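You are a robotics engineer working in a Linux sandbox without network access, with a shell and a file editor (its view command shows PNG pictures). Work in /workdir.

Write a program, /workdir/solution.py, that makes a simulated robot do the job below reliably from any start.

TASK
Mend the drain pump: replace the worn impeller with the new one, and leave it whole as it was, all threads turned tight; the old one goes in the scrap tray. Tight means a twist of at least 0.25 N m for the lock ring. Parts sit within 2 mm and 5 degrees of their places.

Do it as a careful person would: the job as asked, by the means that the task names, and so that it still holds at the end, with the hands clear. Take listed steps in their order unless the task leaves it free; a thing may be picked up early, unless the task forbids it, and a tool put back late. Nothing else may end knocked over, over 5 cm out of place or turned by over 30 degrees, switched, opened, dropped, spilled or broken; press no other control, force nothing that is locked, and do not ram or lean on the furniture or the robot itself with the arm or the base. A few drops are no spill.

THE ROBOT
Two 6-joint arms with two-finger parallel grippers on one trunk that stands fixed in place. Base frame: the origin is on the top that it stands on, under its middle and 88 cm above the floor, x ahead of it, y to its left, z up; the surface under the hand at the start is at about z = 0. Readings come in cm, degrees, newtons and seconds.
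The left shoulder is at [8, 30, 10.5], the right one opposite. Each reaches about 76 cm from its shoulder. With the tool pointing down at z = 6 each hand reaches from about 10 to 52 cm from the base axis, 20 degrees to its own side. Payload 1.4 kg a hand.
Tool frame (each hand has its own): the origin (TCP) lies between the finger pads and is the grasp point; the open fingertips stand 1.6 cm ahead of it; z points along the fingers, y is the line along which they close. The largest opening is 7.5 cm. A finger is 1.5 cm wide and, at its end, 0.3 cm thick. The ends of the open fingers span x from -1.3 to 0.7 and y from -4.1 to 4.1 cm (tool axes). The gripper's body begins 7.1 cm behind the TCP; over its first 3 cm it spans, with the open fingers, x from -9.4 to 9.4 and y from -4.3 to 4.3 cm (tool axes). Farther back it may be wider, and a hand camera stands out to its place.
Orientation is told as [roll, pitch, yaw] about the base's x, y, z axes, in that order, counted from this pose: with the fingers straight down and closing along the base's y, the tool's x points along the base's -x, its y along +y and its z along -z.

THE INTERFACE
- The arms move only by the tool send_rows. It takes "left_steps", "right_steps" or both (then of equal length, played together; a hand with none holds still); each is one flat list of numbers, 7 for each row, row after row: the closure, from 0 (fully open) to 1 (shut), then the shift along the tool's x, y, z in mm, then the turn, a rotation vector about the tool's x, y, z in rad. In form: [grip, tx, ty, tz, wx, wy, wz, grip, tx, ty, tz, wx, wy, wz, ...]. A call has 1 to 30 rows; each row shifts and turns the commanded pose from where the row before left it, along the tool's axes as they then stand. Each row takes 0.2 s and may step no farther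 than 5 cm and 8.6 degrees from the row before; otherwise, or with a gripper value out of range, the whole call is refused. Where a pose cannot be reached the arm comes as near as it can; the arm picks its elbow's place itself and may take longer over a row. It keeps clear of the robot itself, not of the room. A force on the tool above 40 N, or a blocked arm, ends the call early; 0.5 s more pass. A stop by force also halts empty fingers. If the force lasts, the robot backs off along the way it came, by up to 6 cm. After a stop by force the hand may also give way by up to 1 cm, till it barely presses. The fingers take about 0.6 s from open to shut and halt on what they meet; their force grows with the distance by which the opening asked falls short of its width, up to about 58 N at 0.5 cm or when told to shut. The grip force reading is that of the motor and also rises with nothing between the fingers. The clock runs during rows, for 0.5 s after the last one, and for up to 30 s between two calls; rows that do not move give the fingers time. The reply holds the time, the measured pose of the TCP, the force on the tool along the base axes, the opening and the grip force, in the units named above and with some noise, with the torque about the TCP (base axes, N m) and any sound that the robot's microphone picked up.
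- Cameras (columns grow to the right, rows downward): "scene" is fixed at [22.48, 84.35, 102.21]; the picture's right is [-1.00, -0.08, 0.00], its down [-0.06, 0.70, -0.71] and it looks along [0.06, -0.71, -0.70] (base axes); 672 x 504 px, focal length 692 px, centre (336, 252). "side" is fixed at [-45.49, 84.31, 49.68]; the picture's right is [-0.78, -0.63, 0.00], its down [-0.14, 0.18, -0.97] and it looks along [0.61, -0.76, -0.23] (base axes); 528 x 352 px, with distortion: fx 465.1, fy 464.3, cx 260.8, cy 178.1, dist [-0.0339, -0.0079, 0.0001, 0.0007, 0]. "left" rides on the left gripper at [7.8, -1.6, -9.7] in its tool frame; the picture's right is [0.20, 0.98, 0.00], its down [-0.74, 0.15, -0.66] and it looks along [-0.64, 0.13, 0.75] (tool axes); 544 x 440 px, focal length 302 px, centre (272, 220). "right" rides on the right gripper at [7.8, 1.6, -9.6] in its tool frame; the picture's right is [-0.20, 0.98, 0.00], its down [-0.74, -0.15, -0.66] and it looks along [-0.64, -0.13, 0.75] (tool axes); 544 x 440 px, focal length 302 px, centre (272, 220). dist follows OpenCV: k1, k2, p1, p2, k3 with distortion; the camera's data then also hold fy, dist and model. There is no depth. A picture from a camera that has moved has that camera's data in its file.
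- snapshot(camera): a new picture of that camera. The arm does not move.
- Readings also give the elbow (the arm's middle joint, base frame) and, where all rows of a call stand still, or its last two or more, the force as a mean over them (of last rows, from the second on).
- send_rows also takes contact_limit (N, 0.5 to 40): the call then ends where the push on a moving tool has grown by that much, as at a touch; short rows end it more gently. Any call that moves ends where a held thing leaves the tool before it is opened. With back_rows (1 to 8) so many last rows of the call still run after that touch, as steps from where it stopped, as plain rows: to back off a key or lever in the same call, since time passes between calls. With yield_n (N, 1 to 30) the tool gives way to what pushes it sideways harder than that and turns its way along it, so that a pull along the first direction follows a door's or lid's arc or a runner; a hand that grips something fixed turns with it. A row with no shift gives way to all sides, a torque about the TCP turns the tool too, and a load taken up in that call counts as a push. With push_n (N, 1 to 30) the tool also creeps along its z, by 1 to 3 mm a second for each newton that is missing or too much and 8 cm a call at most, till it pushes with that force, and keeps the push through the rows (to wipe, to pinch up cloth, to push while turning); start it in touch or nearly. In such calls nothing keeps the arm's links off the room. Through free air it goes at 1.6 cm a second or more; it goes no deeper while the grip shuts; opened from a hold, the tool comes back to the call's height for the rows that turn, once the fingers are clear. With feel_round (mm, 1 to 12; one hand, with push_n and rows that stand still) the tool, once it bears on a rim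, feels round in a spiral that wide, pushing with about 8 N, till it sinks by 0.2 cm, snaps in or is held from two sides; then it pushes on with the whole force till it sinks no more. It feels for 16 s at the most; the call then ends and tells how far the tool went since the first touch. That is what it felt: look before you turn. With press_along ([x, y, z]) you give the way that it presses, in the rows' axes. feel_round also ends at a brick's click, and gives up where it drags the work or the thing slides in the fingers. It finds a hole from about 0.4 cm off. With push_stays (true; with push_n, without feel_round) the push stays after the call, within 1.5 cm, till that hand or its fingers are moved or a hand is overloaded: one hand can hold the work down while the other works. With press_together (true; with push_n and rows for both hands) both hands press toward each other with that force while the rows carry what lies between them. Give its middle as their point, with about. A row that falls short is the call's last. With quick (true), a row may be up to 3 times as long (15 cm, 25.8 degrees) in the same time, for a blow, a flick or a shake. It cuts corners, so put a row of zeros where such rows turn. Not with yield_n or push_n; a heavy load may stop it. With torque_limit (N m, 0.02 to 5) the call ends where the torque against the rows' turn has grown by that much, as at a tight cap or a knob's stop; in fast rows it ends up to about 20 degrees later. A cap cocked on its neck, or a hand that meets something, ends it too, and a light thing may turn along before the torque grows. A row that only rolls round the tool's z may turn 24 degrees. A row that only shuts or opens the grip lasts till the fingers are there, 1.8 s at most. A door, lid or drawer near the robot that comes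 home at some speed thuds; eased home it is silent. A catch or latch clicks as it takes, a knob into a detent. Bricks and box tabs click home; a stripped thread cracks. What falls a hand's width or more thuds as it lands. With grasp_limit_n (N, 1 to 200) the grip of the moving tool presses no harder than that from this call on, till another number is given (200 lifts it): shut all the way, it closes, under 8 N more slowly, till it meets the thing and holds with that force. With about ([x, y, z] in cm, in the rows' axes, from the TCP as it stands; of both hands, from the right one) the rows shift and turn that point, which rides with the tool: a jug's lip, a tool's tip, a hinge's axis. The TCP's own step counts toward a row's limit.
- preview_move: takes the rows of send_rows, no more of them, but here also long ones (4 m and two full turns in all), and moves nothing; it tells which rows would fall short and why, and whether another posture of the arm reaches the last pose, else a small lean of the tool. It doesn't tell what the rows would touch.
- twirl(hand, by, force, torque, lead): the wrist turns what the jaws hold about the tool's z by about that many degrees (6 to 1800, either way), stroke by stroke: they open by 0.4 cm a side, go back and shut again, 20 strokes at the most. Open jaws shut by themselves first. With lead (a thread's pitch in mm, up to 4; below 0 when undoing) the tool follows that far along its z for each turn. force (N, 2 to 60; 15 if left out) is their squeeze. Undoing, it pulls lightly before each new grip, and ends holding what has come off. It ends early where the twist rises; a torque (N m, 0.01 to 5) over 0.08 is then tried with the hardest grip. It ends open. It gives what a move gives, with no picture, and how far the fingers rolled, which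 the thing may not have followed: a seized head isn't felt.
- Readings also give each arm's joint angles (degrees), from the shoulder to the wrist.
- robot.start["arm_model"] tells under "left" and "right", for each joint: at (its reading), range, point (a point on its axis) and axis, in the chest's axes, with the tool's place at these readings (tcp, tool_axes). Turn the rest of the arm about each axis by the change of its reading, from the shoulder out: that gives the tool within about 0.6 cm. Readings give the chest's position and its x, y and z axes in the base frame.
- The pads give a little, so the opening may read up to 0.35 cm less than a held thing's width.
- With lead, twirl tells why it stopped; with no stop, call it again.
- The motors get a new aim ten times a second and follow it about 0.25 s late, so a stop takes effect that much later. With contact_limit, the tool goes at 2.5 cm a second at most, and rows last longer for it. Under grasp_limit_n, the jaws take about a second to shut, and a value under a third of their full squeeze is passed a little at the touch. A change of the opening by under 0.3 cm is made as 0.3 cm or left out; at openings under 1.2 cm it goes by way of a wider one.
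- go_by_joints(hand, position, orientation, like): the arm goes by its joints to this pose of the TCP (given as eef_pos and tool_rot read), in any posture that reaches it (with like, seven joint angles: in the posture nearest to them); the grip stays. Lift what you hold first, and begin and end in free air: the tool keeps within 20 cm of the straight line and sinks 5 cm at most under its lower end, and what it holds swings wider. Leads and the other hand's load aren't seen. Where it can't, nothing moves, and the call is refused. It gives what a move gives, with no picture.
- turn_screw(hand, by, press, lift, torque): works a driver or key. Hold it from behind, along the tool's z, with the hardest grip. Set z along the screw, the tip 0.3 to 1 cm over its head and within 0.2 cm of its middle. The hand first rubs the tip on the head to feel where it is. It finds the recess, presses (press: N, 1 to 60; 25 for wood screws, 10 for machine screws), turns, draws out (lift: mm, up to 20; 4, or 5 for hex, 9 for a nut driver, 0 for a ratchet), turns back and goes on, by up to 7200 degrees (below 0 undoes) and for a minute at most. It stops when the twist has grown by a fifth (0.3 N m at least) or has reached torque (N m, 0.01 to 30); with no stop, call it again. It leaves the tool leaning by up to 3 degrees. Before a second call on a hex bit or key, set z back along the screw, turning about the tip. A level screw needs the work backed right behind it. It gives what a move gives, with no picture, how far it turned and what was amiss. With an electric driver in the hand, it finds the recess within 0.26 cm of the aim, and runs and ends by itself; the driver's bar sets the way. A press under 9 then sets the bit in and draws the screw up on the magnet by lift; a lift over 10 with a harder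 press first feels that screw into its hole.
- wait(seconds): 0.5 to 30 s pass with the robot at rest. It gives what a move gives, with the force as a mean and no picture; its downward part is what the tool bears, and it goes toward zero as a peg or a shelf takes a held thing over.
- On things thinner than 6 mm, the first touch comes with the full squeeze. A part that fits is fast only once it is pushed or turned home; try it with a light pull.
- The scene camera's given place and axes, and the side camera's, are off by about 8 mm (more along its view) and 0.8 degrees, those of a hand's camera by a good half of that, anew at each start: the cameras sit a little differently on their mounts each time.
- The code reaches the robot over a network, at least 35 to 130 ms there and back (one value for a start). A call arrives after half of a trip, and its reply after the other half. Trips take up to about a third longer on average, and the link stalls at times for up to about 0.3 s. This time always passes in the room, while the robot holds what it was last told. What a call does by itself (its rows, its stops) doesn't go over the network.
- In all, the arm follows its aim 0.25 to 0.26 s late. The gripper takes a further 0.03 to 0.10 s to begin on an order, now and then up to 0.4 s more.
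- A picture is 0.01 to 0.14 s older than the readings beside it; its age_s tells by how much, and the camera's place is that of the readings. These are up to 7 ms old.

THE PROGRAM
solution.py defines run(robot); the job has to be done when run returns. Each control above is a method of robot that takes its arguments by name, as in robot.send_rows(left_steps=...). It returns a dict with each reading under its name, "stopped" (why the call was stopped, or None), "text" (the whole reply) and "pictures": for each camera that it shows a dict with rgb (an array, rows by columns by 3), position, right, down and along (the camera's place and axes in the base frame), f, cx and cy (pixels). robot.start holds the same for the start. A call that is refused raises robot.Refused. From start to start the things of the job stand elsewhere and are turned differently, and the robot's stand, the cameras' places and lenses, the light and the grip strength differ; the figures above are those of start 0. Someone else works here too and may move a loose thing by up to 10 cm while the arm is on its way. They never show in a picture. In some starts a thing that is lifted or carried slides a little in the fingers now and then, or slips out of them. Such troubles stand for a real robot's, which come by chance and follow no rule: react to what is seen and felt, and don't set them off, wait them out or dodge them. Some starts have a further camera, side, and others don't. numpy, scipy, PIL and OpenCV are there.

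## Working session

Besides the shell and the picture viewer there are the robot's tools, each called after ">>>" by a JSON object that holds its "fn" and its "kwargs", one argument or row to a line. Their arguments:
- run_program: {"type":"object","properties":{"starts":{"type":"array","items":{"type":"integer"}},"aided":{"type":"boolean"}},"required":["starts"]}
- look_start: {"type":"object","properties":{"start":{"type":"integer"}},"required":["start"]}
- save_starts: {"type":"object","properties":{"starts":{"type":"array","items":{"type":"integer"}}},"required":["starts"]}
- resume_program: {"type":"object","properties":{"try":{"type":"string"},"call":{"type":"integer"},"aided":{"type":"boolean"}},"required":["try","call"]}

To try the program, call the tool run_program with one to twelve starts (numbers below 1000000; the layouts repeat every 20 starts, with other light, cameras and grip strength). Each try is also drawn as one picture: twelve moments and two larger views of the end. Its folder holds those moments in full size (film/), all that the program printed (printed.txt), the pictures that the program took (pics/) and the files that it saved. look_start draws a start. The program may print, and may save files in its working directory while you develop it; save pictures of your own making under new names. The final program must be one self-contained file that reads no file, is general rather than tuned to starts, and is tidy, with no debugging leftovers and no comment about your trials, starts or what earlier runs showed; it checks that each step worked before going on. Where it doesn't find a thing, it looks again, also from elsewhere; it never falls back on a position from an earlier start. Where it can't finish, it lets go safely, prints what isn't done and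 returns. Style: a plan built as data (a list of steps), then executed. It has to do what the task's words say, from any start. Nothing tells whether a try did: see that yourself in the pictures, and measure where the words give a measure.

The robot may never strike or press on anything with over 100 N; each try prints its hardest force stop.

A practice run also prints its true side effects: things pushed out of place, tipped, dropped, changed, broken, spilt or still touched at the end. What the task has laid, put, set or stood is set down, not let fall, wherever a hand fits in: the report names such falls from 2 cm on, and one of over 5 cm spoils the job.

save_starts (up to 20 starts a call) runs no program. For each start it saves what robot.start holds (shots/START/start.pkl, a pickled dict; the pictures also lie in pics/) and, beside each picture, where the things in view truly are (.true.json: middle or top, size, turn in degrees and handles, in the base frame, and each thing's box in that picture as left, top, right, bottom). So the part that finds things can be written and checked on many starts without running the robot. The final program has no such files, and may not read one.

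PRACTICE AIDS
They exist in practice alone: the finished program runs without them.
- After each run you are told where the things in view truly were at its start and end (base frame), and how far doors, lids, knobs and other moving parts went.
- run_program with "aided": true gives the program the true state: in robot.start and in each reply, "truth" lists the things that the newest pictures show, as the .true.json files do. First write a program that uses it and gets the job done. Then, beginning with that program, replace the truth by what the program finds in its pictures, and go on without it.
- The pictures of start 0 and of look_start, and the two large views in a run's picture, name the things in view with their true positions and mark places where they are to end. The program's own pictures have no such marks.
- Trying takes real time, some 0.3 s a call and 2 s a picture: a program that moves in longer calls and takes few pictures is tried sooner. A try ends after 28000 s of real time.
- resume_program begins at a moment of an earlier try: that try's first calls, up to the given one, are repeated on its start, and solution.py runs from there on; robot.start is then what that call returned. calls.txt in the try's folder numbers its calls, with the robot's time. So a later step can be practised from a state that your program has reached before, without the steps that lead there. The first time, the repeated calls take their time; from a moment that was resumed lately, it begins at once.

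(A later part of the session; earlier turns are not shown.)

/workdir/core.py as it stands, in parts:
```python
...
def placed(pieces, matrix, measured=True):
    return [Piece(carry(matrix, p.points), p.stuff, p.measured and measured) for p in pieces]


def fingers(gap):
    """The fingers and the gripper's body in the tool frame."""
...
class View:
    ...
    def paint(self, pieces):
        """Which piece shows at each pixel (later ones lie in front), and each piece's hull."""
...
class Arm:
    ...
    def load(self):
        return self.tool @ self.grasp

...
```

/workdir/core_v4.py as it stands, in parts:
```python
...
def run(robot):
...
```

```bash
cd /workdir
cat lg.sh; ./lg.sh 034_start5044 165 200 210 | grep -v -E 'File|\^|snap (left|right)$|sight_pump'; echo ======; ./lg.sh 034_start2041 232 252 210 | grep -v -E 'File|\^|snap (left|right)$|sight_pump'; echo =====;  ./lg.sh 034_start6045 160 176 210 | grep -v -E 'File|\^|snap (left|right)$|sight_pump'
```

```text
#!/bin/bash
# lg.sh run from to : compact log between call numbers
awk -v a=$2 -v b=$3 '/^#/{n=substr($1,2)+0} n>=a&&n<=b' runs/$1/log.txt | grep -v 'snap [a-z]* $' | sed -E 's/ off\[[^]]*\] bias\[[^]]*\]//; s/, / /g; s/ +/ /g; s/\[ /[/g; s/ \]/]/g' | cut -c1-${4:-230}
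#165 t268 r lift_off/close_on/relax n1 p[32.09 -5.65 11.94] F[-0.9 -0.9 0.5] T[-0.03 -0.05 0.0] g2.24/0.1 
#166 t269 r grip n3 p[32.02 -5.53 11.97] F[-0.1 -0.7 -0.9] T[0.02 0.08 -0.01] g1.21/27.5 
#167 t272 r lift_off/bring/go n9 p[32.1 -5.37 14.57] F[-1.3 -0.5 -0.9] T[0.04 -0.04 -0.03] g1.18/25.7 W[32.1 -4.9 12.7]y-89t2 heard: pop
 sight_load sup46 sh0.81 grasp[0.51 0.01 3.42] pitch-9.1 at[-0.02 -0.04 11.05] ax[1.1 1.]
#169 t276 r carry_over/travel/go n16 p[39.23 -25.0 8.76] F[-0.1 -0.3 0.7] T[-0.04 0.05 -0.02] g1.18/25.9 W[39.3 -24.9 7.2]y-124t0 
 sight_load sup46 sh0.81 grasp[0.5 0.01 3.4] pitch-8.7 at[6.88 -20.12 5.27] ax[-0.5 0.7]
 sight_loose new impeller None sup10 sh0.24
 sight_loose lock ring None sup2 sh0.02
 sight_loose inlet cover None sup11 sh0.12
 sight_loose coin trap None sup0 sh0.00
 sight_tray True [38.43 -25.45 0.6] ax[0.9 0.7] sup173 sh0.82
#171 t278 r set_down/bring/go n8 p[39.03 -25.36 5.16] F[0.4 0.7 1.1] T[-0.1 0.04 0.02] g1.18/26.4 W[39.1 -25.2 3.6]y-125t1 
#172 t280 r set_down/bring/go n5 p[39.0 -25.31 4.8] F[-0.6 -0.2 1.2] T[-0.01 0.03 -0.01] g1.18/25.8 W[39.1 -25.2 3.2]y-125t0 
#173 t282 r set_down/bring/go n5 p[39.08 -25.28 4.61] F[0.0 0.3 5.7] T[-0.1 0.02 0.01] g1.18/25.8 W[39.2 -25.2 3.1]y-125t1 
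#174 t283 r set_down/bring/go n5 p[39.08 -25.25 4.61] F[0.2 -0.9 6.0] T[-0.11 0.03 -0.01] g1.18/26.4 W[39.2 -25.2 3.1]y-125t0 
#175 t284 r set_down/let_go/relax n1 p[39.09 -25.23 4.65] F[-0.6 -0.2 0.3] T[-0.01 -0.04 -0.03] g1.18/26.0 
#176 t285 r grip n3 p[39.1 -25.3 4.66] F[2.1 0.3 0.5] T[-0.01 -0.01 0.02] g2.27/0.0 
#177 t287 r set_down/let_go/go n5 p[39.01 -25.36 8.0] F[-0.4 0.2 -2.2] T[-0.01 -0.02 0.01] g2.27/0.0 
 sight_loose worn impeller [38.61 -25.63 1.1] ax[-0. 0.9] sup51 sh0.71
== 9 fit the new impeller 594s [0.04 -0.1 -0.45 0.09 0.13 -0.2 0.42 0.9 1. 0.85 0.64 0.64]
 best_grasp left swing0 tilt17
#179 t291 r withdraw/travel/go n15 p[25.75 -25.16 20.17] F[0.3 0.0 0.3] T[-0.03 0.01 0.03] g2.27/0.1 
#180 t295 l pick_up/travel/go n17 p[28.22 8.54 9.38] F[0.5 -0.1 1.4] T[0.02 -0.04 0.0] g4.0/0.0 
 sight_loose new impeller None sup6 sh0.07
!! the new impeller is not where it was
#182 t298 l survey/travel/go n12 p[24.47 17.95 19.73] F[1.7 -1.8 2.3] T[0.01 -0.07 0.01] g7.5/0.0 
 sight_loose new impeller None sup14 sh0.40
#184 t301 l survey/travel/go n11 p[17.44 11.13 19.56] F[-0.4 2.3 -0.8] T[0.04 -0.01 -0.03] g7.5/0.1 
 sight_loose new impeller None sup9 sh0.33
#186 t305 l survey/travel/go n15 p[27.8 24.59 19.67] F[-2.2 -0.6 -2.7] T[0.01 0.03 -0.05] g7.5/0.1 
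 sight_loose new impeller None sup7 sh0.19
#188 t308 l survey/travel/go n9 p[25.6 19.08 15.84] F[-0.1 0.4 0.8] T[0.0 0.05 -0.04] g7.5/0.1 
 sight_loose new impeller None sup7 sh0.16
#190 t311 l survey/travel/go n12 p[15.44 10.09 15.67] F[-0.3 0.6 0.7] T[0.05 -0.01 -0.05] g7.5/0.2 
 sight_loose new impeller None sup6 sh0.13
#192 t315 l withdraw/travel/go n19 p[26.97 30.08 19.6] F[-2.5 -1.4 -3.0] T[0.03 0.09 -0.01] g7.5/0.1 
#193 t318 r survey/travel/go n10 p[24.31 -17.25 19.77] F[-1.0 -1.9 -2.0] T[0.0 0.06 -0.04] g7.46/0.0 
 sight_loose new impeller [27.94 7.84 0.8] ax[-0.3 0.1] sup34 sh0.89
 best_grasp left swing0 tilt17
#195 t321 r withdraw/travel/go n10 p[25.89 -25.0 19.91] F[1.7 2.1 1.8] T[0.04 -0.04 -0.03] g7.46/0.2 
#196 t325 l pick_up/travel/go n18 p[28.13 7.87 9.35] F[0.1 0.3 2.2] T[0.06 0.04 0.02] g4.02/0.0 
 sight_loose new impeller None sup5 sh0.08
!! the new impeller is not where it was
#198 t328 l survey/travel/go n13 p[24.66 17.22 19.63] F[2.4 -1.8 2.0] T[-0.01 -0.03 0.06] g7.5/0.1 
 sight_loose new impeller None sup14 sh0.41
#200 t331 l survey/travel/go n10 p[17.26 10.91 19.64] F[-0.8 1.9 -1.7] T[0.04 0.0 -0.01] g7.5/0.0 
======
#232 t352 r lower_onto_pump/let_go/relax n1 p[31.78 -9.09 13.49] F[0.0 -0.5 -0.9] T[0.0 0.02 -0.04] g2.28/30.7 T[32.0 -10.0 11.6]y-94t0 
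#233 t353 r grip n3 p[31.78 -9.09 13.5] F[0.8 0.0 0.2] T[-0.03 0.0 0.01] g4.18/0.0 T[32.1 -10.0 11.6]y-94t0 
#234 t355 r lower_onto_pump/let_go/go n4 p[31.66 -9.15 16.28] F[-2.7 -2.7 -2.6] T[0.04 -0.03 0.0] g4.18/0.0 
 sight_seated [-0.02 -0.01 10.34] ax[0.3 -0.2] sup72 sh0.81
== 11 fit the inlet cover 710s [0.07 0.18 -0.34 -0.01 -0.06 0.01 0.28 0.81 0.94 0.84 0.66 0.83]
 best_grasp right swing0 tilt10
#236 t359 r pick_up/travel/go n14 p[22.68 3.5 8.54] F[2.1 2.1 1.7] T[-0.03 0.07 -0.02] g4.98/0.1 
 sight_loose inlet cover [24.21 3.86 0.97] ax[-1.3 -2.1] sup118 sh0.95
#238 t360 r pick_up/close_on/go n5 p[22.87 2.95 5.6] F[2.8 4.2 0.8] T[-0.04 0.03 -0.04] g4.98/0.0 
 sight_loose inlet cover [24.38 3.9 1.03] ax[-1.6 -2.5] sup88 sh0.64
#240 t362 r pick_up/close_on/go n3 p[23.17 2.9 4.55] F[1.7 3.4 0.0] T[-0.06 0.02 -0.06] g4.98/0.1 
 sight_loose inlet cover [24.33 3.97 1.11] ax[-1.5 -3.4] sup78 sh0.53
#242 t363 r pick_up/close_on/go n3 p[23.14 2.99 4.1] F[0.9 3.2 0.0] T[-0.05 -0.01 0.07] g4.98/0.1 
 sight_loose inlet cover None sup69 sh0.46
!! the inlet cover is not where it was
#244 t368 r survey/travel/go n19 p[23.78 -18.51 20.35] F[0.9 0.4 1.9] T[0.01 -0.02 -0.04] g7.49/0.1 
 sight_loose inlet cover [23.4 4.03 0.35] ax[-0.4 -1.] sup60 sh0.93
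 best_grasp right swing0 tilt10
#246 t372 r pick_up/travel/go n17 p[22.17 3.4 8.2] F[1.0 0.5 1.7] T[-0.03 0.02 -0.07] g5.02/0.0 
 sight_loose inlet cover [24.21 3.96 0.83] ax[-0.9 -1.9] sup111 sh0.90
#248 t374 r pick_up/close_on/go n5 p[23.02 2.94 5.42] F[1.9 3.7 0.4] T[-0.07 0.01 -0.05] g5.02/0.1 
 sight_loose inlet cover [24.31 3.97 0.96] ax[-1.3 -1.9] sup96 sh0.69
#250 t375 r pick_up/close_on/go n3 p[23.13 3.05 4.56] F[1.2 2.3 0.3] T[-0.05 -0.02 0.01] g5.02/0.1 
 sight_loose inlet cover None sup71 sh0.49
!! the inlet cover is not where it was
#252 t380 r survey/travel/go n19 p[23.86 -18.54 20.37] F[1.0 1.1 1.3] T[-0.01 -0.04 -0.05] g7.49/0.0 
=====
#160 t272 r set_down/bring/go n8 p[39.08 -25.07 4.83] F[0.7 -0.7 2.1] T[-0.05 0.02 0.05] g1.18/28.6 W[38.9 -25.2 3.3]y-124t1 
#161 t274 r set_down/bring/go n5 p[39.15 -25.23 4.63] F[0.4 1.0 5.9] T[0.01 0.15 -0.01] g1.18/28.3 W[39.0 -25.2 3.1]y-124t1 
#162 t276 r set_down/bring/go n5 p[39.16 -25.06 4.63] F[1.4 -0.5 8.3] T[-0.01 0.21 -0.02] g1.18/28.9 
#163 t276 r set_down/let_go/relax n1 p[39.17 -25.17 4.69] F[-0.1 0.4 1.3] T[-0.01 0.02 0.0] g1.18/28.8 W[39.0 -25.2 3.1]y-123t1 
#164 t278 r grip n3 p[39.18 -25.15 4.7] F[-0.6 0.0 -0.1] T[-0.01 -0.03 0.01] g2.29/0.0 W[39.0 -25.2 3.1]y-124t0 
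#165 t280 r set_down/let_go/go n5 p[39.12 -25.23 8.11] F[0.2 0.5 -0.8] T[0.0 -0.05 0.02] g2.29/0.0 
 sight_loose worn impeller [40.22 -24.68 0.91] ax[0.5 1.] sup59 sh0.81
== 9 fit the new impeller 563s [-0.07 -0.1 -0.29 -0.07 0. -0.26 0.4 1.11 1. 0.84 0.57 0.61]
 best_grasp left swing30 tilt15
#167 t284 r withdraw/travel/go n15 p[23.97 -25.42 20.21] F[1.0 -1.5 0.8] T[0.05 0.01 0.05] g2.29/0.1 
#168 t287 l pick_up/travel/go n14 p[29.94 16.71 8.91] F[-0.1 0.8 1.2] T[-0.02 0.04 0.03] g4.0/0.1 N[38.7 21.4 2.7]y-175t0 
 sight_loose new impeller None sup0 sh0.00
!! the new impeller is not where it was
#170 t291 l survey/travel/go n16 p[23.83 17.46 19.6] F[1.8 -0.7 2.1] T[-0.01 -0.09 0.06] g7.51/0.0 
 sight_loose new impeller [38.7 22.05 0.92] ax[0. -0.6] sup31 sh0.77
 best_grasp left swing0 tilt5
#172 t295 l pick_up/travel/go n15 p[38.65 22.12 9.54] F[-1.9 -0.1 0.4] T[-0.01 0.02 -0.03] g4.0/0.1 
 sight_loose new impeller [38.69 21.82 1.16] ax[0. -1.7] sup58 sh0.94
#174 t297 l pick_up/close_on/go n6 p[38.67 21.63 6.58] F[1.2 0.3 1.8] T[-0.02 0.02 -0.04] g4.0/0.0 
 sight_loose new impeller [38.71 21.59 1.18] ax[-0.1 -2.1] sup68 sh0.92
#176 t299 l pick_up/close_on/go n4 p[38.65 21.51 5.26] F[1.0 0.8 1.5] T[-0.02 0.05 -0.05] g4.0/0.0 
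```

```bash
cd /workdir && python3 sf.py 034_start5044 181 183 194 --cols 3 --sc 1 && cp v/a.png v/b1.png && python3 sf.py 034_start2041 237 239 241 243 --cols 4 --sc 1 --crop 100,120,460,440 && cp v/a.png v/b2.png; cat sf.py | head -50
```

```text
181 [('white', 6, 0.07)]
183 [('white', 14, 0.4)]
194 [('white', 34, 0.89)]
237 [('white', 118, 0.95)]
239 [('white', 88, 0.64)]
241 [('white', 78, 0.53)]
243 [('white', 69, 0.46)]
#!/usr/bin/env python
"""sf.py run n[:fitidx] ... [--crop x0,y0,x1,y1] [--sc s] [--cols c] [--raw] : pictures with the model outlines of a fit (default: best)"""
import sys,pickle,numpy as np,cv2,core as c
np.set_printoptions(precision=2,suppress=True,linewidth=200)
def load(run,n):
    d=pickle.load(open(f'/workdir/runs/{run}/fits/{int(n):03d}.pkl','rb'))
    v=c.View.__new__(c.View);v.rgb=d['rgb'].astype(np.float32)/255;v.size=np.array(v.rgb.shape[1::-1]);v.focal=d['focal'];v.centre=d['centre'];v.camera=d['camera'];v.maps={}
    return v,d
def draw(v,fits,sc=1.5,crop=None):
    im=cv2.resize((v.rgb[...,::-1]**0.8*255).astype(np.uint8),None,fx=sc,fy=sc,interpolation=cv2.INTER_CUBIC)
    for pieces,guess,spread,pivot,behind,before,reach,f in fits:
        P,N,S=v.outline([*behind,*c.placed(pieces,f.pose),*before])
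        if len(P)<2: continue
        px=v.pixels(P);m,t=v.edges(px,N,S,2.5)
        for p,mm,tt in zip(px,m,t):
            cv2.circle(im,tuple(np.round(((p+.5)*sc-.5)*16).astype(int)),14,(0,255,0) if tt>.3 and abs(mm)<1.2 else (0,0,255) if tt>.3 else (255,0,255),-1,cv2.LINE_AA,4)
    if crop: im=im[int(crop[1]*sc):int(crop[3]*sc),int(crop[0]*sc):int(crop[2]*sc)]
    return np.ascontiguousarray(im)
def sheet(ims,cols,path='/workdir/v/a.png'):
    while len(ims)%cols: ims.append(ims[0]*0)
    cv2.imwrite(path,np.vstack([np.hstack(ims[i:i+cols]) for i in range(0,len(ims),cols)]))
if __name__=='__main__':
    a=sys.argv[1:];opt=lambda k,d:(a.pop(a.index(k)+1),a.remove(k))[0] if k in a else d
    crop=opt('--crop',None);crop=crop and list(map(int,crop.split(',')));sc=float(opt('--sc',1));cols=int(opt('--cols',2));raw='--raw' in a and not a.remove('--raw')
    ims=[]
    for s in a:
        if '_start' in s: run=s;continue
        n,*i=s.split(':');v,d=load(run,n);F=d['fits']
        if i: F=[F[int(k)] for k in i[0].split(',')]
        else:
            g={}
            for f in F: g.setdefault((len(f[0]),f[0][0].stuff),[]).append(f)
            F=[max(x,key=lambda f:f[-1].support*f[-1].share) for x in g.values()]
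        print(n,[(f[0][0].stuff,round(f[-1].support),round(f[-1].share,2)) for f in F])
        im=draw(v,[] if raw else F,sc,crop);cv2.putText(im,n,(4,14),0,.5,(0,255,255),1);ims.append(im)
    sheet(ims,min(cols,len(ims)))
```

View /workdir/v/b1.png

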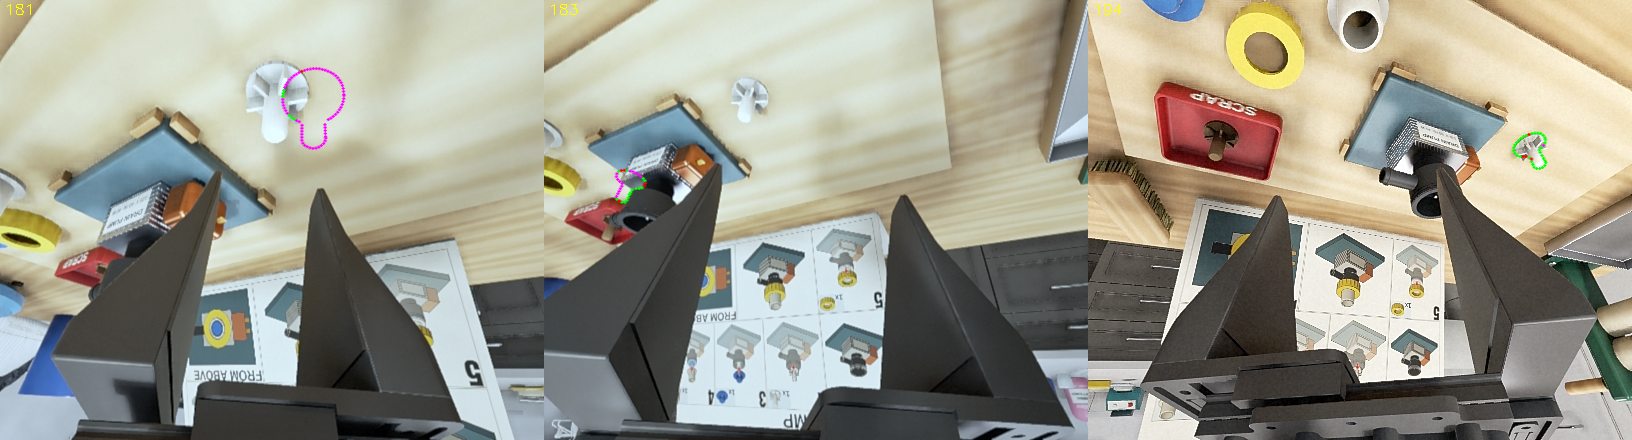

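View /workdir/v/b2.png

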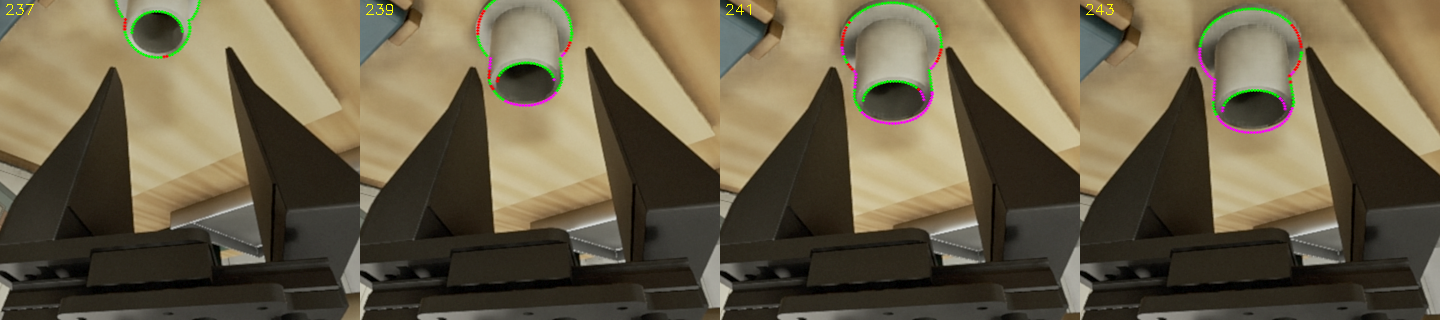

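```bash
cd /workdir && cat ds2.py t17.py | head -80; cat > wb.py <<'EOF'
import glob,os,sys,pickle,numpy as np,cv2,core as c,sf
from numpy.linalg import inv
def warm(p): p=np.asarray(p);return (p[...,0]-p[...,2])/(p.max(-1)+.02)
def tint(p): p=np.asarray(p);return (p[...,1]-(p[...,0]+p[...,2])/2)/(p.max(-1)+.02)
rows=[]
for run in sorted(os.path.basename(r) for r in glob.glob('runs/0[23][049]_*') if r[5:8] in('029','030','034')):
    S={}
    for f in sorted(glob.glob(f'runs/{run}/fits/*.pkl')):
        v,d=sf.load(run,os.path.basename(f)[:-4]);s=S.setdefault(d['side'],dict(fin=[],board=[],white=[],first=None))
        fing=c.placed(c.fingers(d['gap'])[:4],d['mount'])
        m=cv2.erode((v.paint(fing)[0]>=0).astype(np.uint8),np.ones((9,9)))>0
        if d['gap']>7 and m.sum()>100:
            s['fin'].append(v.rgb[m].mean(0))
        for pieces,guess,spread,pivot,behind,before,reach,ft in d['fits']:
            if pieces[0].stuff=='white' and len(pieces)==3 and ft.share>.75 and ft.support>25 and spread[0]==1:
                shown=v.paint(c.placed(pieces,ft.pose)+list(before))[0]
                ins=cv2.erode(((shown>=0)&(shown<(2 if pieces[2].stuff=='bore' else 3))).astype(np.uint8),np.ones((5,5)))>0
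                al=((shown>=0)&(shown<3)).astype(np.uint8)
                out=(cv2.dilate(al,np.ones((21,21)))>0)&~(cv2.dilate(al,np.ones((7,7)))>0)&(shown<0)
                if ins.sum()>30: s['white'].append(np.median(v.rgb[ins],0));s['board'].append(np.median(v.rgb[out],0))
                break
    for side,s in S.items():
        if not s['fin']: continue
        F=np.array(s['fin']);W=np.median(s['white'],0) if s['white'] else np.full(3,np.nan);B=np.median(s['board'],0) if s['board'] else np.full(3,np.nan)
        rows.append((run,side,F[0],np.median(F,0),W,B))
        print(f"{run:16s}{side[0]} fin {F[0].max():.2f} w{warm(F[0]):+.2f} med{warm(np.median(F,0)):+.2f} t{tint(F[0]):+.2f} | white {W.max():.2f} w{warm(W):+.2f} t{tint(W):+.2f} | board {B.max():.2f} w{warm(B):+.2f} t{tint(B):+.2f}")
pickle.dump(rows,open('wb.pkl','wb'))
EOF
python3 wb.py
```

```text
import glob,pickle,numpy as np,core as c,sf,re
np.set_printoptions(precision=2,suppress=True,linewidth=220)
def kind(f):
    p=f[0];s=p[0].stuff;sp=list(f[2])
    n={'white':'C' if len(p)==3 and p[2].stuff=='bore' else 'N','brown':'W','blue':'T','yellow':'R' if len(p)==1 else 'top','plate':'P','red':'S','dark':'F'}[s]
    if n in 'CNWTR': n+={0.03:'h',0.07:'s',1:'o'}[sp[1]]
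    return n
def index(runs):
    out=[]
    for run in runs:
        for p in sorted(glob.glob(f'/workdir/runs/{run}/fits/*.pkl')):
            d=pickle.load(open(p,'rb'));g={}
            for i,f in enumerate(d['fits']): g.setdefault(kind(f),[]).append((f[-1].support*f[-1].share,i,f[-1].share))
            for k,v in g.items(): b=max(v);out.append((run,d['n'],k,b[1],b[2]))
    return out
if __name__=='__main__':
    import sys
    runs=sorted(r.split('/')[-1] for a in sys.argv[1:] for r in glob.glob(f'/workdir/runs/{a}*'))
    I=index(runs);pickle.dump(I,open('index.pkl','wb'));print(len(I))
from ds2 import *
import sys
I=pickle.load(open('index.pkl','rb'))
for kind_ in sys.argv[1:]:
    R=[]
    for run,n,k,i,sh in I:
        if k!=kind_ or sh<0.4: continue
        v,d=sf.load(run,n);pieces,guess,spread,pivot,behind,before,reach,f=d['fits'][i]
        g=v.fit(pieces,guess,spread,pivot,behind,before,reach)
        R.append((f.share,g.share,c.norm(g.pose[:3,3]-f.pose[:3,3]),run,n))
    a=np.array([r[:3] for r in R]);print(kind_,len(R),'old',np.percentile(a[:,0],[0,5,50]),'new',np.percentile(a[:,1],[0,5,50]),'move',np.percentile(a[:,2],[50,95,100]))
    print('   worst',[(r[3][-2:],r[4],round(r[0],2),round(r[1],2)) for r in sorted(R,key=lambda r:r[1])[:8]])
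029_start20     r fin 0.24 w+0.16 med+0.19 t+0.02 | white 0.73 w+0.13 t+0.03 | board 0.75 w+0.40 t+0.06
029_start20     l fin 0.14 w+0.20 med+0.18 t+0.02 | white 0.58 w+0.07 t+0.02 | board 0.65 w+0.35 t+0.05
029_start22     r fin 0.26 w+0.03 med+0.03 t+0.01 | white 0.78 w+0.01 t+0.01 | board 0.73 w+0.30 t+0.04
029_start22     l fin 0.18 w+0.01 med-0.02 t+0.01 | white 0.80 w-0.04 t+0.01 | board 0.78 w+0.23 t+0.05
029_start24     r fin 0.25 w+0.13 med+0.16 t+0.01 | white 0.87 w+0.09 t+0.03 | board 0.84 w+0.37 t+0.05
029_start24     l fin 0.16 w+0.21 med+0.17 t+0.02 | white 0.73 w+0.05 t+0.02 | board 0.78 w+0.29 t+0.06
029_start25     r fin 0.28 w+0.14 med+0.20 t-0.01 | white 0.77 w+0.12 t+0.01 | board 0.67 w+0.38 t+0.03
029_start25     l fin 0.21 w+0.11 med+0.08 t-0.01 | white 0.77 w-0.01 t+0.00 | board 0.81 w+0.26 t+0.05
029_start26     r fin 0.19 w+0.18 med+0.18 t-0.01 | white 0.78 w+0.09 t+0.01 | board 0.78 w+0.34 t+0.04
029_start26     l fin 0.16 w+0.19 med+0.15 t+0.01 | white 0.72 w+0.06 t+0.01 | board 0.85 w+0.28 t+0.05
029_start27     r fin 0.20 w+0.19 med+0.21 t+0.02 | white 0.67 w+0.12 t+0.03 | board 0.64 w+0.39 t+0.05
029_start27     l fin 0.19 w+0.18 med+0.16 t+0.01 | white 0.79 w+0.05 t+0.01 | board 0.77 w+0.31 t+0.05
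029_start28     r fin 0.19 w+0.16 med+0.15 t+0.00 | white 0.73 w+0.07 t+0.01 | board 0.70 w+0.36 t+0.04
029_start28     l fin 0.19 w+0.18 med+0.15 t+0.01 | white 0.81 w+0.03 t+0.02 | board 0.87 w+0.26 t+0.06
029_start30     r fin 0.24 w+0.13 med+0.16 t-0.01 | white 0.72 w+0.08 t+0.01 | board 0.64 w+0.35 t+0.03
029_start30     l fin 0.17 w+0.09 med+0.08 t-0.02 | white 0.66 w-0.01 t-0.01 | board 0.73 w+0.21 t+0.03
029_start31     r fin 0.19 w+0.24 med+0.23 t-0.00 | white 0.70 w+0.13 t+0.02 | board 0.70 w+0.35 t+0.04
029_start31     l fin 0.15 w+0.23 med+0.20 t+0.00 | white 0.69 w+0.04 t+0.01 | board 0.77 w+0.28 t+0.05
029_start32     r fin 0.15 w+0.18 med+0.20 t-0.02 | white 0.65 w+0.09 t+0.01 | board 0.59 w+0.38 t+0.01
029_start32     l fin 0.16 w+0.22 med+0.18 t-0.01 | white 0.65 w+0.03 t+0.00 | board 0.75 w+0.27 t+0.04
029_start34     r fin 0.20 w+0.14 med+0.17 t+0.00 | white 0.69 w+0.08 t+0.02 | board 0.65 w+0.38 t+0.04
029_start34     l fin 0.15 w+0.23 med+0.16 t-0.02 | white 0.80 w+0.08 t-0.01 | board 0.87 w+0.31 t+0.03
029_start37     r fin 0.22 w+0.14 med+0.19 t+0.03 | white 0.82 w+0.08 t+0.02 | board 0.78 w+0.34 t+0.06
029_start37     l fin 0.21 w+0.18 med+0.16 t+0.02 | white 0.84 w+0.06 t+0.01 | board 0.82 w+0.34 t+0.06
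030_start20     r fin 0.24 w+0.15 med+0.22 t+0.02 | white 0.69 w+0.13 t+0.03 | board 0.71 w+0.39 t+0.06
030_start20     l fin 0.14 w+0.20 med+0.18 t+0.02 | white 0.59 w+0.06 t+0.01 | board 0.65 w+0.35 t+0.06
030_start21     r fin 0.28 w+0.10 med+0.12 t+0.01 | white 0.77 w+0.12 t+0.01 | board 0.75 w+0.38 t+0.04
030_start21     l fin 0.22 w+0.15 med+0.15 t+0.02 | white 0.79 w+0.09 t+0.02 | board 0.80 w+0.33 t+0.04
030_start23     r fin 0.19 w+0.12 med+0.17 t-0.02 | white 0.76 w+0.09 t-0.01 | board 0.70 w+0.39 t+0.02
030_start23     l fin 0.22 w+0.18 med+0.16 t-0.02 | white 0.85 w+0.09 t-0.00 | board 0.85 w+0.32 t+0.03
030_start31     r fin 0.19 w+0.23 med+0.24 t-0.00 | white 0.75 w+0.14 t+0.02 | board 0.74 w+0.35 t+0.04
030_start31     l fin 0.15 w+0.23 med+0.20 t+0.00 | white 0.69 w+0.04 t+0.01 | board 0.75 w+0.27 t+0.05
030_start33     r fin 0.20 w+0.24 med+0.26 t+0.02 | white 0.71 w+0.14 t+0.03 | board 0.69 w+0.42 t+0.05
030_start33     l fin 0.17 w+0.25 med+0.21 t+0.02 | white 0.77 w+0.05 t+0.02 | board 0.78 w+0.30 t+0.06
030_start35     r fin 0.17 w+0.16 med+0.20 t-0.02 | white 0.66 w+0.15 t+0.01 | board 0.63 w+0.41 t+0.03
030_start35     l fin 0.13 w+0.27 med+0.21 t-0.05 | white 0.79 w+0.09 t-0.02 | board 0.80 w+0.37 t+0.02
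030_start36     r fin 0.19 w+0.26 med+0.26 t-0.04 | white 0.80 w+0.16 t-0.02 | board 0.80 w+0.39 t-0.00
030_start36     l fin 0.18 w+0.27 med+0.26 t-0.01 | white 0.63 w+0.15 t-0.00 | board 0.81 w+0.32 t+0.03
030_start38     r fin 0.18 w+0.13 med+0.13 t-0.00 | white nan w+nan t+nan | board nan w+nan t+nan
030_start38     l fin 0.20 w+0.25 med+0.25 t-0.01 | white nan w+nan t+nan | board nan w+nan t+nan
030_start39     r fin 0.25 w+0.15 med+0.21 t-0.01 | white 0.68 w+0.13 t+0.02 | board 0.73 w+0.40 t+0.04
030_start39     l fin 0.21 w+0.26 med+0.24 t-0.00 | white 0.81 w+0.10 t+0.01 | board 0.78 w+0.40 t+0.05
030_start46     r fin 0.21 w+0.08 med+0.12 t-0.02 | white 0.72 w+0.05 t-0.00 | board 0.72 w+0.26 t+0.03
030_start46     l fin 0.16 w+0.19 med+0.13 t-0.03 | white 0.78 w+0.02 t-0.02 | board 0.89 w+0.25 t+0.02
030_start48     r fin 0.18 w+0.12 med+0.16 t+0.03 | white 0.64 w+0.06 t+0.03 | board 0.59 w+0.37 t+0.06
030_start48     l fin 0.14 w+0.21 med+0.18 t+0.02 | white 0.67 w+0.05 t+0.02 | board 0.70 w+0.39 t+0.05
034_start10051  r fin 0.21 w+0.12 med+0.18 t-0.00 | white 0.65 w+0.11 t+0.01 | board 0.62 w+0.35 t+0.02
034_start10051  l fin 0.20 w+0.17 med+0.16 t-0.01 | white 0.74 w+0.06 t+0.00 | board 0.73 w+0.33 t+0.03
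034_start1040   r fin 0.21 w+0.21 med+0.20 t-0.00 | white 0.77 w+0.17 t-0.00 | board 0.71 w+0.43 t+0.01
034_start1040   l fin 0.15 w+0.16 med+0.13 t-0.00 | white 0.69 w+0.08 t+0.01 | board 0.69 w+0.34 t+0.03
034_start2041   r fin 0.15 w+0.25 med+0.26 t+0.05 | white 0.57 w+0.17 t+0.05 | board 0.60 w+0.40 t+0.07
034_start2041   l fin 0.14 w+0.32 med+0.31 t+0.04 | white 0.73 w+0.17 t+0.04 | board 0.84 w+0.39 t+0.07
034_start3042   r fin 0.18 w+0.22 med+0.23 t-0.01 | white 0.80 w+0.13 t+0.01 | board 0.79 w+0.36 t+0.03
034_start3042   l fin 0.13 w+0.22 med+0.18 t+0.00 | white 0.67 w+0.06 t+0.01 | board 0.75 w+0.30 t+0.05
034_start36     r fin 0.19 w+0.26 med+0.28 t-0.04 | white 0.75 w+0.13 t-0.03 | board 0.78 w+0.34 t-0.01
034_start36     l fin 0.18 w+0.27 med+0.26 t-0.01 | white 0.71 w+0.12 t+0.00 | board 0.80 w+0.33 t+0.03
034_start38     r fin 0.18 w+0.13 med+0.19 t-0.00 | white 0.68 w+0.12 t+0.02 | board 0.70 w+0.37 t+0.06
034_start38     l fin 0.20 w+0.25 med+0.25 t-0.01 | white 0.78 w+0.14 t-0.00 | board 0.83 w+0.40 t+0.04
034_start4043   r fin 0.17 w+0.16 med+0.18 t-0.01 | white 0.76 w+0.07 t+0.01 | board 0.79 w+0.30 t+0.04
034_start4043   l fin 0.18 w+0.17 med+0.15 t-0.01 | white 0.81 w+0.04 t+0.00 | board 0.93 w+0.21 t+0.03
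034_start5044   r fin 0.23 w+0.16 med+0.16 t+0.00 | white 0.78 w+0.07 t+0.01 | board 0.94 w+0.23 t+0.04
034_start5044   l fin 0.16 w+0.04 med-0.02 t+0.02 | white nan w+nan t+nan | board nan w+nan t+nan
034_start6045   r fin 0.16 w+0.09 med+0.11 t+0.00 | white 0.64 w+0.05 t+0.03 | board 0.57 w+0.35 t+0.03
034_start6045   l fin 0.11 w+0.24 med+0.18 t+0.00 | white 0.56 w+0.07 t+0.01 | board 0.64 w+0.36 t+0.03
034_start7047   r fin 0.23 w+0.18 med+0.17 t+0.05 | white 0.78 w+0.16 t+0.05 | board 0.80 w+0.40 t+0.06
034_start7047   l fin 0.22 w+0.20 med+0.19 t+0.03 | white 0.79 w+0.07 t+0.01 | board 0.72 w+0.37 t+0.05
034_start9050   r fin 0.18 w+0.12 med+0.14 t+0.02 | white 0.71 w+0.09 t+0.03 | board 0.64 w+0.37 t+0.04
034_start9050   l fin 0.21 w+0.15 med+0.14 t+0.02 | white 0.69 w+0.04 t+0.01 | board 0.77 w+0.30 t+0.05
```

```bash
cd /workdir && ./lg.sh 034_start1040 176 259 200 | grep -v -E 'File|\^|snap (left|right)$' | grep -v -E 'sight_loose .*None' | cut -c1-200 | head -130
```

```text
#176 t284 l pick_up/bring/go n2 p[30.93 12.73 4.98] F[-0.7 -0.8 -1.1] T[-0.07 -0.05 0.04] g1.18/23.6 N[31.3 12.8 3.3]y-76t1 
#177 t289 l lower_onto_pump/travel/go n20 p[31.51 -9.87 16.42] F[-1.3 2.8 -1.9] T[-0.02 0.0 0.08] g1.18/23.7 N[31.8 -10.0 14.4]y-131t1 
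 sight_pump sup126 sh0.95 tcp[-0.48 0.37 16.26]
 sight_load sup41 sh0.58 grasp[1.27 -0.01 3.2] pitch-24.8 at[-0.36 0.23 12.82] ax[-0.2 -0.4]
#179 t291 l lower_onto_pump/bring/go n4 p[31.66 -9.83 15.39] F[-1.4 -0.2 0.7] T[0.07 -0.03 -0.03] g1.18/24.3 N[31.7 -10.1 13.4]y-131t2 
 sight_pump sup142 sh0.92 tcp[-0.49 0.2 15.14]
 sight_load sup43 sh0.60 grasp[1.28 -0.02 3.19] pitch-25.0 at[-0.43 0.09 11.71] ax[0.7 -0.9]
#181 t292 l lower_onto_pump/bring/go n4 p[31.95 -9.75 14.53] F[2.4 -5.1 1.7] T[0.03 0.04 -0.01] g1.18/23.8 N[31.9 -10.1 12.4]y-130t2 
#182 snap left N[32.0 -10.1 12.3]y-130t2
 sight_pump sup147 sh0.82 tcp[-0.22 0.18 14.15]
 sight_load sup40 sh0.57 grasp[1.26 -0.01 3.18] pitch-24.9 at[-0.16 0.07 10.73] ax[0.8 -1.]
#183 t294 l lower_onto_pump/bring/go n4 p[32.01 -9.78 14.46] F[1.2 -2.0 0.6] T[-0.02 0.01 -0.01] g1.18/24.2 
 sight_pump sup150 sh0.83 tcp[-0.15 0.2 14.1]
 sight_load sup40 sh0.56 grasp[1.23 -0.01 3.23] pitch-24.8 at[-0.06 0.06 10.65] ax[0.6 -1.]
#185 t295 l lower_onto_pump/bring/go n4 p[31.99 -9.83 14.35] F[1.9 -1.3 0.2] T[0.05 0.01 0.03] g1.18/23.9 N[32.1 -10.1 12.2]y-130t2 
 sight_pump sup148 sh0.82 tcp[-0.12 0.17 13.99]
 sight_load sup39 sh0.58 grasp[1.15 -0.03 2.87] pitch-17.3 at[-0.08 0.07 10.91] ax[-3.8 5.3]
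#187 t297 l lower_onto_pump/bring/go n5 p[32.12 -10.06 15.27] F[-2.9 3.8 -2.1] T[-0.02 -0.04 0.02] g1.18/28.5 N[32.1 -10.2 13.2]y-130t7 
 sight_pump sup145 sh0.90 tcp[0.08 -0.09 14.96]
 sight_load sup49 sh0.72 grasp[1.21 -0.03 2.99] pitch-17.8 at[-0.06 0.09 11.74] ax[-0.4 -0.]
#189 t299 l lower_onto_pump/bring/go n4 p[32.18 -10.09 14.75] F[1.9 -3.0 0.9] T[0.07 -0.01 -0.08] g1.18/28.2 N[32.1 -10.2 12.6]y-130t8 
 sight_pump sup156 sh0.84 tcp[0.1 -0.12 14.37]
 sight_load sup51 sh0.75 grasp[1.19 -0.03 3.04] pitch-17.9 at[-0.04 0.05 11.11] ax[0. -0.4]
#191 t303 l lower_onto_pump/bring/go n15 p[32.12 -10.03 12.61] F[1.9 -5.4 5.3] T[0.04 0.02 0.02] g1.18/28.5 N[32.1 -10.1 10.5]y-130t7 
 sight_pump sup181 sh0.86 tcp[0.06 -0.03 12.26]
!! a pose is out of the left arm's reach
#193 t308 l carry_over/travel/go n15 p[30.78 6.57 9.17] F[-0.3 -0.5 1.3] T[0.06 0.06 0.02] g1.18/28.4 N[30.9 6.5 7.4]y-115t6 
 sight_load sup45 sh0.66 grasp[1.15 -0.03 3.04] pitch-18.1 at[-1.62 16.72 5.58] ax[0.1 -0.3]
 sight_loose inlet cover [24.24 3.9 0.46] ax[0.5 0.3] sup100 sh0.83
 sight_tray False [39.32 -27.98 0.71] ax[1.1 0.4] sup8 sh0.05
#195 t311 l set_down/bring/go n9 p[30.79 6.73 4.94] F[-1.2 -0.6 1.3] T[0.06 0.04 0.0] g1.18/28.4 N[31.0 6.7 3.2]y-115t6 
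#196 t313 l set_down/bring/go n5 p[30.73 6.79 4.59] F[-0.8 -0.5 2.1] T[0.06 0.05 0.04] g1.18/28.2 N[31.0 6.8 2.8]y-115t6 
#197 t314 l set_down/bring/go n5 p[30.75 6.81 4.55] F[-1.0 0.5 5.4] T[-0.02 -0.02 -0.01] g1.18/28.0 
#198 t315 l set_down/let_go/relax n1 p[30.78 6.82 4.6] F[-1.2 0.4 -1.0] T[-0.03 -0.04 0.05] g1.18/28.4 
#199 t317 l grip n3 p[30.8 6.84 4.57] F[-1.1 0.5 0.2] T[-0.07 -0.01 0.01] g2.3/0.1 N[30.8 6.9 2.7]y-115t0 
#200 t318 l set_down/let_go/go n5 p[30.76 6.86 7.88] F[0.3 0.1 -2.8] T[-0.07 0.01 0.0] g2.3/0.1 
 sight_loose new impeller [30.9 9.13 0.71] ax[-0.3 -0.1] sup57 sh0.68
 best_grasp left swing0 tilt25
#202 t322 l pick_up/travel/go n14 p[30.54 6.93 9.92] F[0.7 -0.1 1.5] T[0.03 0.03 -0.06] g4.0/0.2 
 sight_loose new impeller [30.78 9.13 0.63] ax[-0.7 -0.7] sup61 sh0.72
#204 t324 l pick_up/close_on/go n6 p[30.38 6.93 6.75] F[0.8 1.3 1.8] T[0.01 0.04 -0.02] g4.0/0.1 
 sight_loose new impeller [30.81 9.06 0.58] ax[-0.6 0.2] sup56 sh0.61
#206 t326 l pick_up/close_on/go n4 p[30.44 6.97 5.33] F[0.2 0.0 1.3] T[0.03 0.01 -0.01] g4.0/0.0 
 sight_loose new impeller [30.93 9.1 0.58] ax[-1.1 -0.1] sup63 sh0.65
#208 t327 l pick_up/close_on/go n3 p[30.3 7.02 4.55] F[-1.1 1.6 2.0] T[0.0 0.08 -0.05] g4.0/0.1 
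 sight_loose new impeller [30.88 8.98 0.56] ax[-1.3 -0.6] sup62 sh0.63
#210 t328 l pick_up/close_on/relax n1 p[30.27 7.02 4.44] F[1.7 -0.2 -0.7] T[0.01 0.02 -0.02] g4.0/0.1 
#211 t330 l grip n3 p[30.26 7.01 4.45] F[1.1 -0.4 -0.2] T[-0.01 0.01 -0.01] g1.22/22.8 
#212 t331 l pick_up/bring/go n2 p[30.25 7.07 5.35] F[0.6 -1.0 -1.6] T[-0.06 -0.05 -0.02] g1.22/23.5 N[30.8 6.9 3.5]y-115t0 
#213 t335 l lower_onto_pump/travel/go n16 p[31.85 -9.5 17.13] F[-2.2 4.1 -2.8] T[-0.04 -0.01 0.05] g1.18/28.7 N[32.2 -9.8 15.1]y-130t1 
 sight_pump sup123 sh0.97 tcp[-0.06 0.66 16.95]
 sight_load sup41 sh0.60 grasp[1.09 -0.02 3.33] pitch-25.3 at[0.18 0.28 13.47] ax[0.2 0.2]
#215 t337 l lower_onto_pump/bring/go n4 p[31.85 -9.81 15.72] F[1.7 -3.7 0.8] T[0.0 0.08 0.01] g1.18/28.7 N[32.2 -10.1 13.6]y-131t1 
 sight_pump sup131 sh0.93 tcp[-0.23 0.39 15.46]
 sight_load sup42 sh0.61 grasp[1.13 -0.03 3.27] pitch-25.7 at[-0.01 0.08 12.02] ax[-0. -0.4]
#217 t338 l lower_onto_pump/bring/go n4 p[32.14 -9.89 15.02] F[2.3 -4.5 2.0] T[0.07 0.04 0.04] g1.18/28.3 N[32.4 -10.3 12.9]y-131t1 
 sight_pump sup135 sh0.92 tcp[-0.13 0.3 14.78]
 sight_load sup43 sh0.62 grasp[1.14 -0.04 3.25] pitch-25.7 at[0.11 0. 11.36] ax[-0.5 -0.4]
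#219 t340 l lower_onto_pump/bring/go n4 p[32.07 -10.0 15.04] F[1.9 -3.3 2.3] T[0.1 -0.01 -0.03] g1.18/29.0 N[32.2 -10.4 12.9]y-132t1 
 sight_pump sup134 sh0.92 tcp[-0.26 0.18 14.82]
 sight_load sup43 sh0.63 grasp[1.14 -0.04 3.25] pitch-25.8 at[-0.04 -0.15 11.4] ax[-0.2 0.]
#221 t341 l lower_onto_pump/bring/go n4 p[32.1 -10.0 14.97] F[2.9 -2.9 1.2] T[0.06 -0.03 0.0] g1.18/28.6 N[32.3 -10.4 12.9]y-131t1 
 sight_pump sup132 sh0.90 tcp[-0.24 0.18 14.77]
 sight_load sup43 sh0.62 grasp[1.15 -0.04 3.22] pitch-25.8 at[-0.04 -0.13 11.37] ax[-0.1 0.]
#223 t343 l lower_onto_pump/bring/go n4 p[32.16 -9.94 14.94] F[2.2 -3.7 2.3] T[0.09 0.01 0.01] g1.18/29.2 N[32.3 -10.4 12.8]y-131t1 
 sight_pump sup134 sh0.91 tcp[-0.18 0.2 14.73]
 sight_load sup44 sh0.63 grasp[1.14 -0.04 3.23] pitch-25.7 at[0.03 -0.11 11.32] ax[-0.2 0.1]
#225 t344 l lower_onto_pump/bring/go n4 p[32.16 -9.92 14.93] F[2.9 -2.9 1.8] T[0.05 0.0 0.06] g1.18/28.7 
 sight_pump sup129 sh0.88 tcp[-0.19 0.25 14.72]
 sight_load sup43 sh0.63 grasp[1.14 -0.04 3.24] pitch-25.6 at[0.03 -0.08 11.31] ax[-0.3 0.2]
#227 t346 l lower_onto_pump/bring/go n4 p[32.11 -9.9 14.69] F[0.6 -2.8 4.5] T[0.01 -0.02 -0.01] g1.18/28.5 N[32.3 -10.3 12.7]y-131t1 
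 sight_pump sup137 sh0.90 tcp[-0.19 0.27 14.55]
 sight_load sup41 sh0.60 grasp[1.13 -0.03 3.25] pitch-25.7 at[0.02 -0.06 11.13] ax[-0.1 0.]
#229 t350 l lower_onto_pump/bring/go n15 p[32.03 -9.8 14.53] F[-0.1 -0.5 9.6] T[0.08 -0.05 0.07] g1.18/28.6 N[32.3 -10.3 12.6]y-131t2 
 sight_pump sup100 sh0.81 tcp[-0.32 0.43 14.45]
#231 t351 l lower_onto_pump/bring/go n5 p[32.01 -9.69 16.07] F[-2.9 5.0 -3.8] T[-0.04 -0.02 0.03] g1.18/28.3 N[32.2 -10.1 14.1]y-131t1 
!! the new impeller does not go home
#232 t353 l lower_onto_pump/travel/go n6 p[32.0 -9.77 16.52] F[-2.9 4.7 -3.5] T[-0.02 -0.06 -0.01] g1.18/28.8 N[32.2 -10.2 14.5]y-131t1 
 sight_pump sup125 sh0.98 tcp[-0.26 0.39 16.41]
 sight_load sup43 sh0.63 grasp[1.13 -0.03 3.24] pitch-25.5 at[-0.06 0.08 12.99] ax[0.1 -0.1]
#234 t355 l lower_onto_pump/bring/go n4 p[32.02 -9.95 15.1] F[3.2 -4.2 1.8] T[0.04 0.02 -0.07] g1.18/28.3 N[32.3 -10.3 13.0]y-131t1 
 sight_pump sup135 sh0.90 tcp[-0.22 0.26 14.84]
 sight_load sup42 sh0.61 grasp[1.13 -0.03 3.25] pitch-25.5 at[-0.04 -0.02 11.42] ax[0.4 -0.5]
#236 t356 l lower_onto_pump/bring/go n4 p[32.12 -9.94 14.89] F[3.2 -4.2 2.4] T[0.05 0.03 0.03] g1.18/28.8 N[32.3 -10.3 12.7]y-131t1 
 sight_pump sup136 sh0.88 tcp[-0.17 0.23 14.64]
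 sight_load sup41 sh0.59 grasp[1.14 -0.03 3.24] pitch-25.5 at[0. -0.05 11.22] ax[0.4 -0.6]
#238 t358 l lower_onto_pump/bring/go n4 p[32.12 -9.94 14.81] F[2.4 -4.2 2.9] T[0.03 0.05 0.05] g1.18/28.6 N[32.3 -10.4 12.7]y-131t1 
 sight_pump sup136 sh0.88 tcp[-0.17 0.22 14.57]
 sight_load sup41 sh0.59 grasp[1.14 -0.03 3.23] pitch-25.5 at[0.02 -0.07 11.16] ax[0.1 -0.4]
#240 t362 l lower_onto_pump/bring/go n15 p[32.03 -9.79 14.56] F[-0.4 -1.2 9.6] T[0.07 -0.08 0.08] g1.18/29.0 N[32.3 -10.3 12.6]y-131t2 
 sight_pump sup108 sh0.85 tcp[-0.29 0.42 14.46]
#242 t363 l lower_onto_pump/bring/go n5 p[31.99 -9.81 15.94] F[-3.9 4.9 -3.5] T[-0.06 -0.02 -0.08] g1.18/28.7 N[32.2 -10.2 14.0]y-131t1 
!! the new impeller does not go home
#243 t365 l lower_onto_pump/travel/go n6 p[32.06 -9.79 16.58] F[-3.4 4.4 -3.6] T[-0.02 -0.06 -0.02] g1.18/28.2 N[32.2 -10.2 14.6]y-131t1 
 sight_pump sup125 sh0.98 tcp[-0.23 0.33 16.49]
 sight_load sup44 sh0.64 grasp[1.11 -0.03 3.28] pitch-25.2 at[-0.01 -0.01 13.05] ax[-0.1 0.1]
#245 t367 l lower_onto_pump/bring/go n4 p[32.08 -9.88 15.09] F[3.1 -4.8 2.1] T[0.06 0.01 -0.02] g1.18/28.7 N[32.2 -10.3 12.9]y-131t2 
 sight_pump sup141 sh0.93 tcp[-0.19 0.24 14.8]
 sight_load sup43 sh0.62 grasp[1.13 -0.03 3.24] pitch-25.3 at[-0.03 -0.03 11.38] ax[0.5 -0.6]
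#247 t368 l lower_onto_pump/bring/go n4 p[32.14 -9.9 14.99] F[4.1 -5.5 2.1] T[0.01 0.06 -0.03] g1.18/28.4 N[32.3 -10.3 12.8]y-131t1 
 sight_pump sup139 sh0.91 tcp[-0.18 0.23 14.72]
 sight_load sup41 sh0.60 grasp[1.14 -0.03 3.22] pitch-25.4 at[-0.02 -0.05 11.32] ax[0.3 -0.3]
#249 t370 l lower_onto_pump/bring/go n4 p[32.11 -9.84 14.8] F[2.7 -4.6 2.2] T[0.01 0.01 0.04] g1.18/28.5 N[32.3 -10.3 12.7]y-131t1 
 sight_pump sup146 sh0.92 tcp[-0.07 0.24 14.44]
 sight_load sup42 sh0.61 grasp[1.13 -0.03 3.23] pitch-25.4 at[0.09 -0.06 11.04] ax[0.3 -0.2]
#251 t371 l lower_onto_pump/bring/go n4 p[31.93 -9.91 14.82] F[3.1 -2.9 2.0] T[0.05 0.07 -0.06] g1.18/27.9 N[32.3 -10.2 12.7]y-131t1 
 sight_pump sup147 sh0.92 tcp[-0.06 0.24 14.46]
 sight_load sup40 sh0.58 grasp[1.15 -0.03 3.2] pitch-25.4 at[0.08 -0.04 11.07] ax[0.6 -0.2]
#253 t373 l lower_onto_pump/bring/go n4 p[31.84 -9.8 14.78] F[3.7 -3.9 1.6] T[0.03 0.06 -0.01] g1.18/28.0 N[32.2 -10.1 12.7]y-131t1 
 sight_pump sup137 sh0.86 tcp[-0.1 0.35 14.44]
 sight_load sup40 sh0.59 grasp[1.13 -0.03 3.24] pitch-25.4 at[0.09 0.04 11.03] ax[0.1 -0.2]
#255 t374 l lower_onto_pump/bring/go n4 p[31.72 -9.89 14.86] F[2.1 -1.8 -1.1] T[-0.01 0.02 -0.05] g1.18/29.1 N[32.1 -10.2 12.7]y-131t1 
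 sight_pump sup136 sh0.83 tcp[-0.26 0.29 14.46]
 sight_load sup40 sh0.58 grasp[1.14 -0.03 3.23] pitch-25.4 at[-0.07 -0.01 11.06] ax[-0. -0.]
#257 t378 l lower_onto_pump/bring/go n14 p[31.84 -9.71 13.68] F[1.0 -1.6 6.1] T[0.1 0.03 0.04] g1.18/28.2 N[32.1 -10.1 11.7]y-131t1 
 sight_pump sup126 sh0.81 tcp[-0.27 0.33 13.4]
#259 t380 l lower_onto_pump/bring/go n7 p[31.97 -9.81 16.4] F[-4.3 5.0 -3.2] T[-0.04 -0.06 -0.01] g1.18/28.3 N[32.1 -10.3 14.4]y-131t0 
!! the new impeller does not go home
Traceback (most recent call last):
core.Trouble: the new impeller does not go home
```

```bash
cd /workdir && python3 sf.py 034_start1040 178 184 188 209 214 226 --cols 3 --sc 2.2 --crop 150,60,390,300
```

```text
178 [('plate', 126, 0.95), ('white', 41, 0.58)]
184 [('plate', 150, 0.83), ('white', 40, 0.56)]
188 [('plate', 145, 0.9), ('white', 49, 0.72)]
209 [('white', 62, 0.63)]
214 [('plate', 123, 0.97), ('white', 41, 0.6)]
226 [('plate', 129, 0.88), ('white', 43, 0.63)]
```

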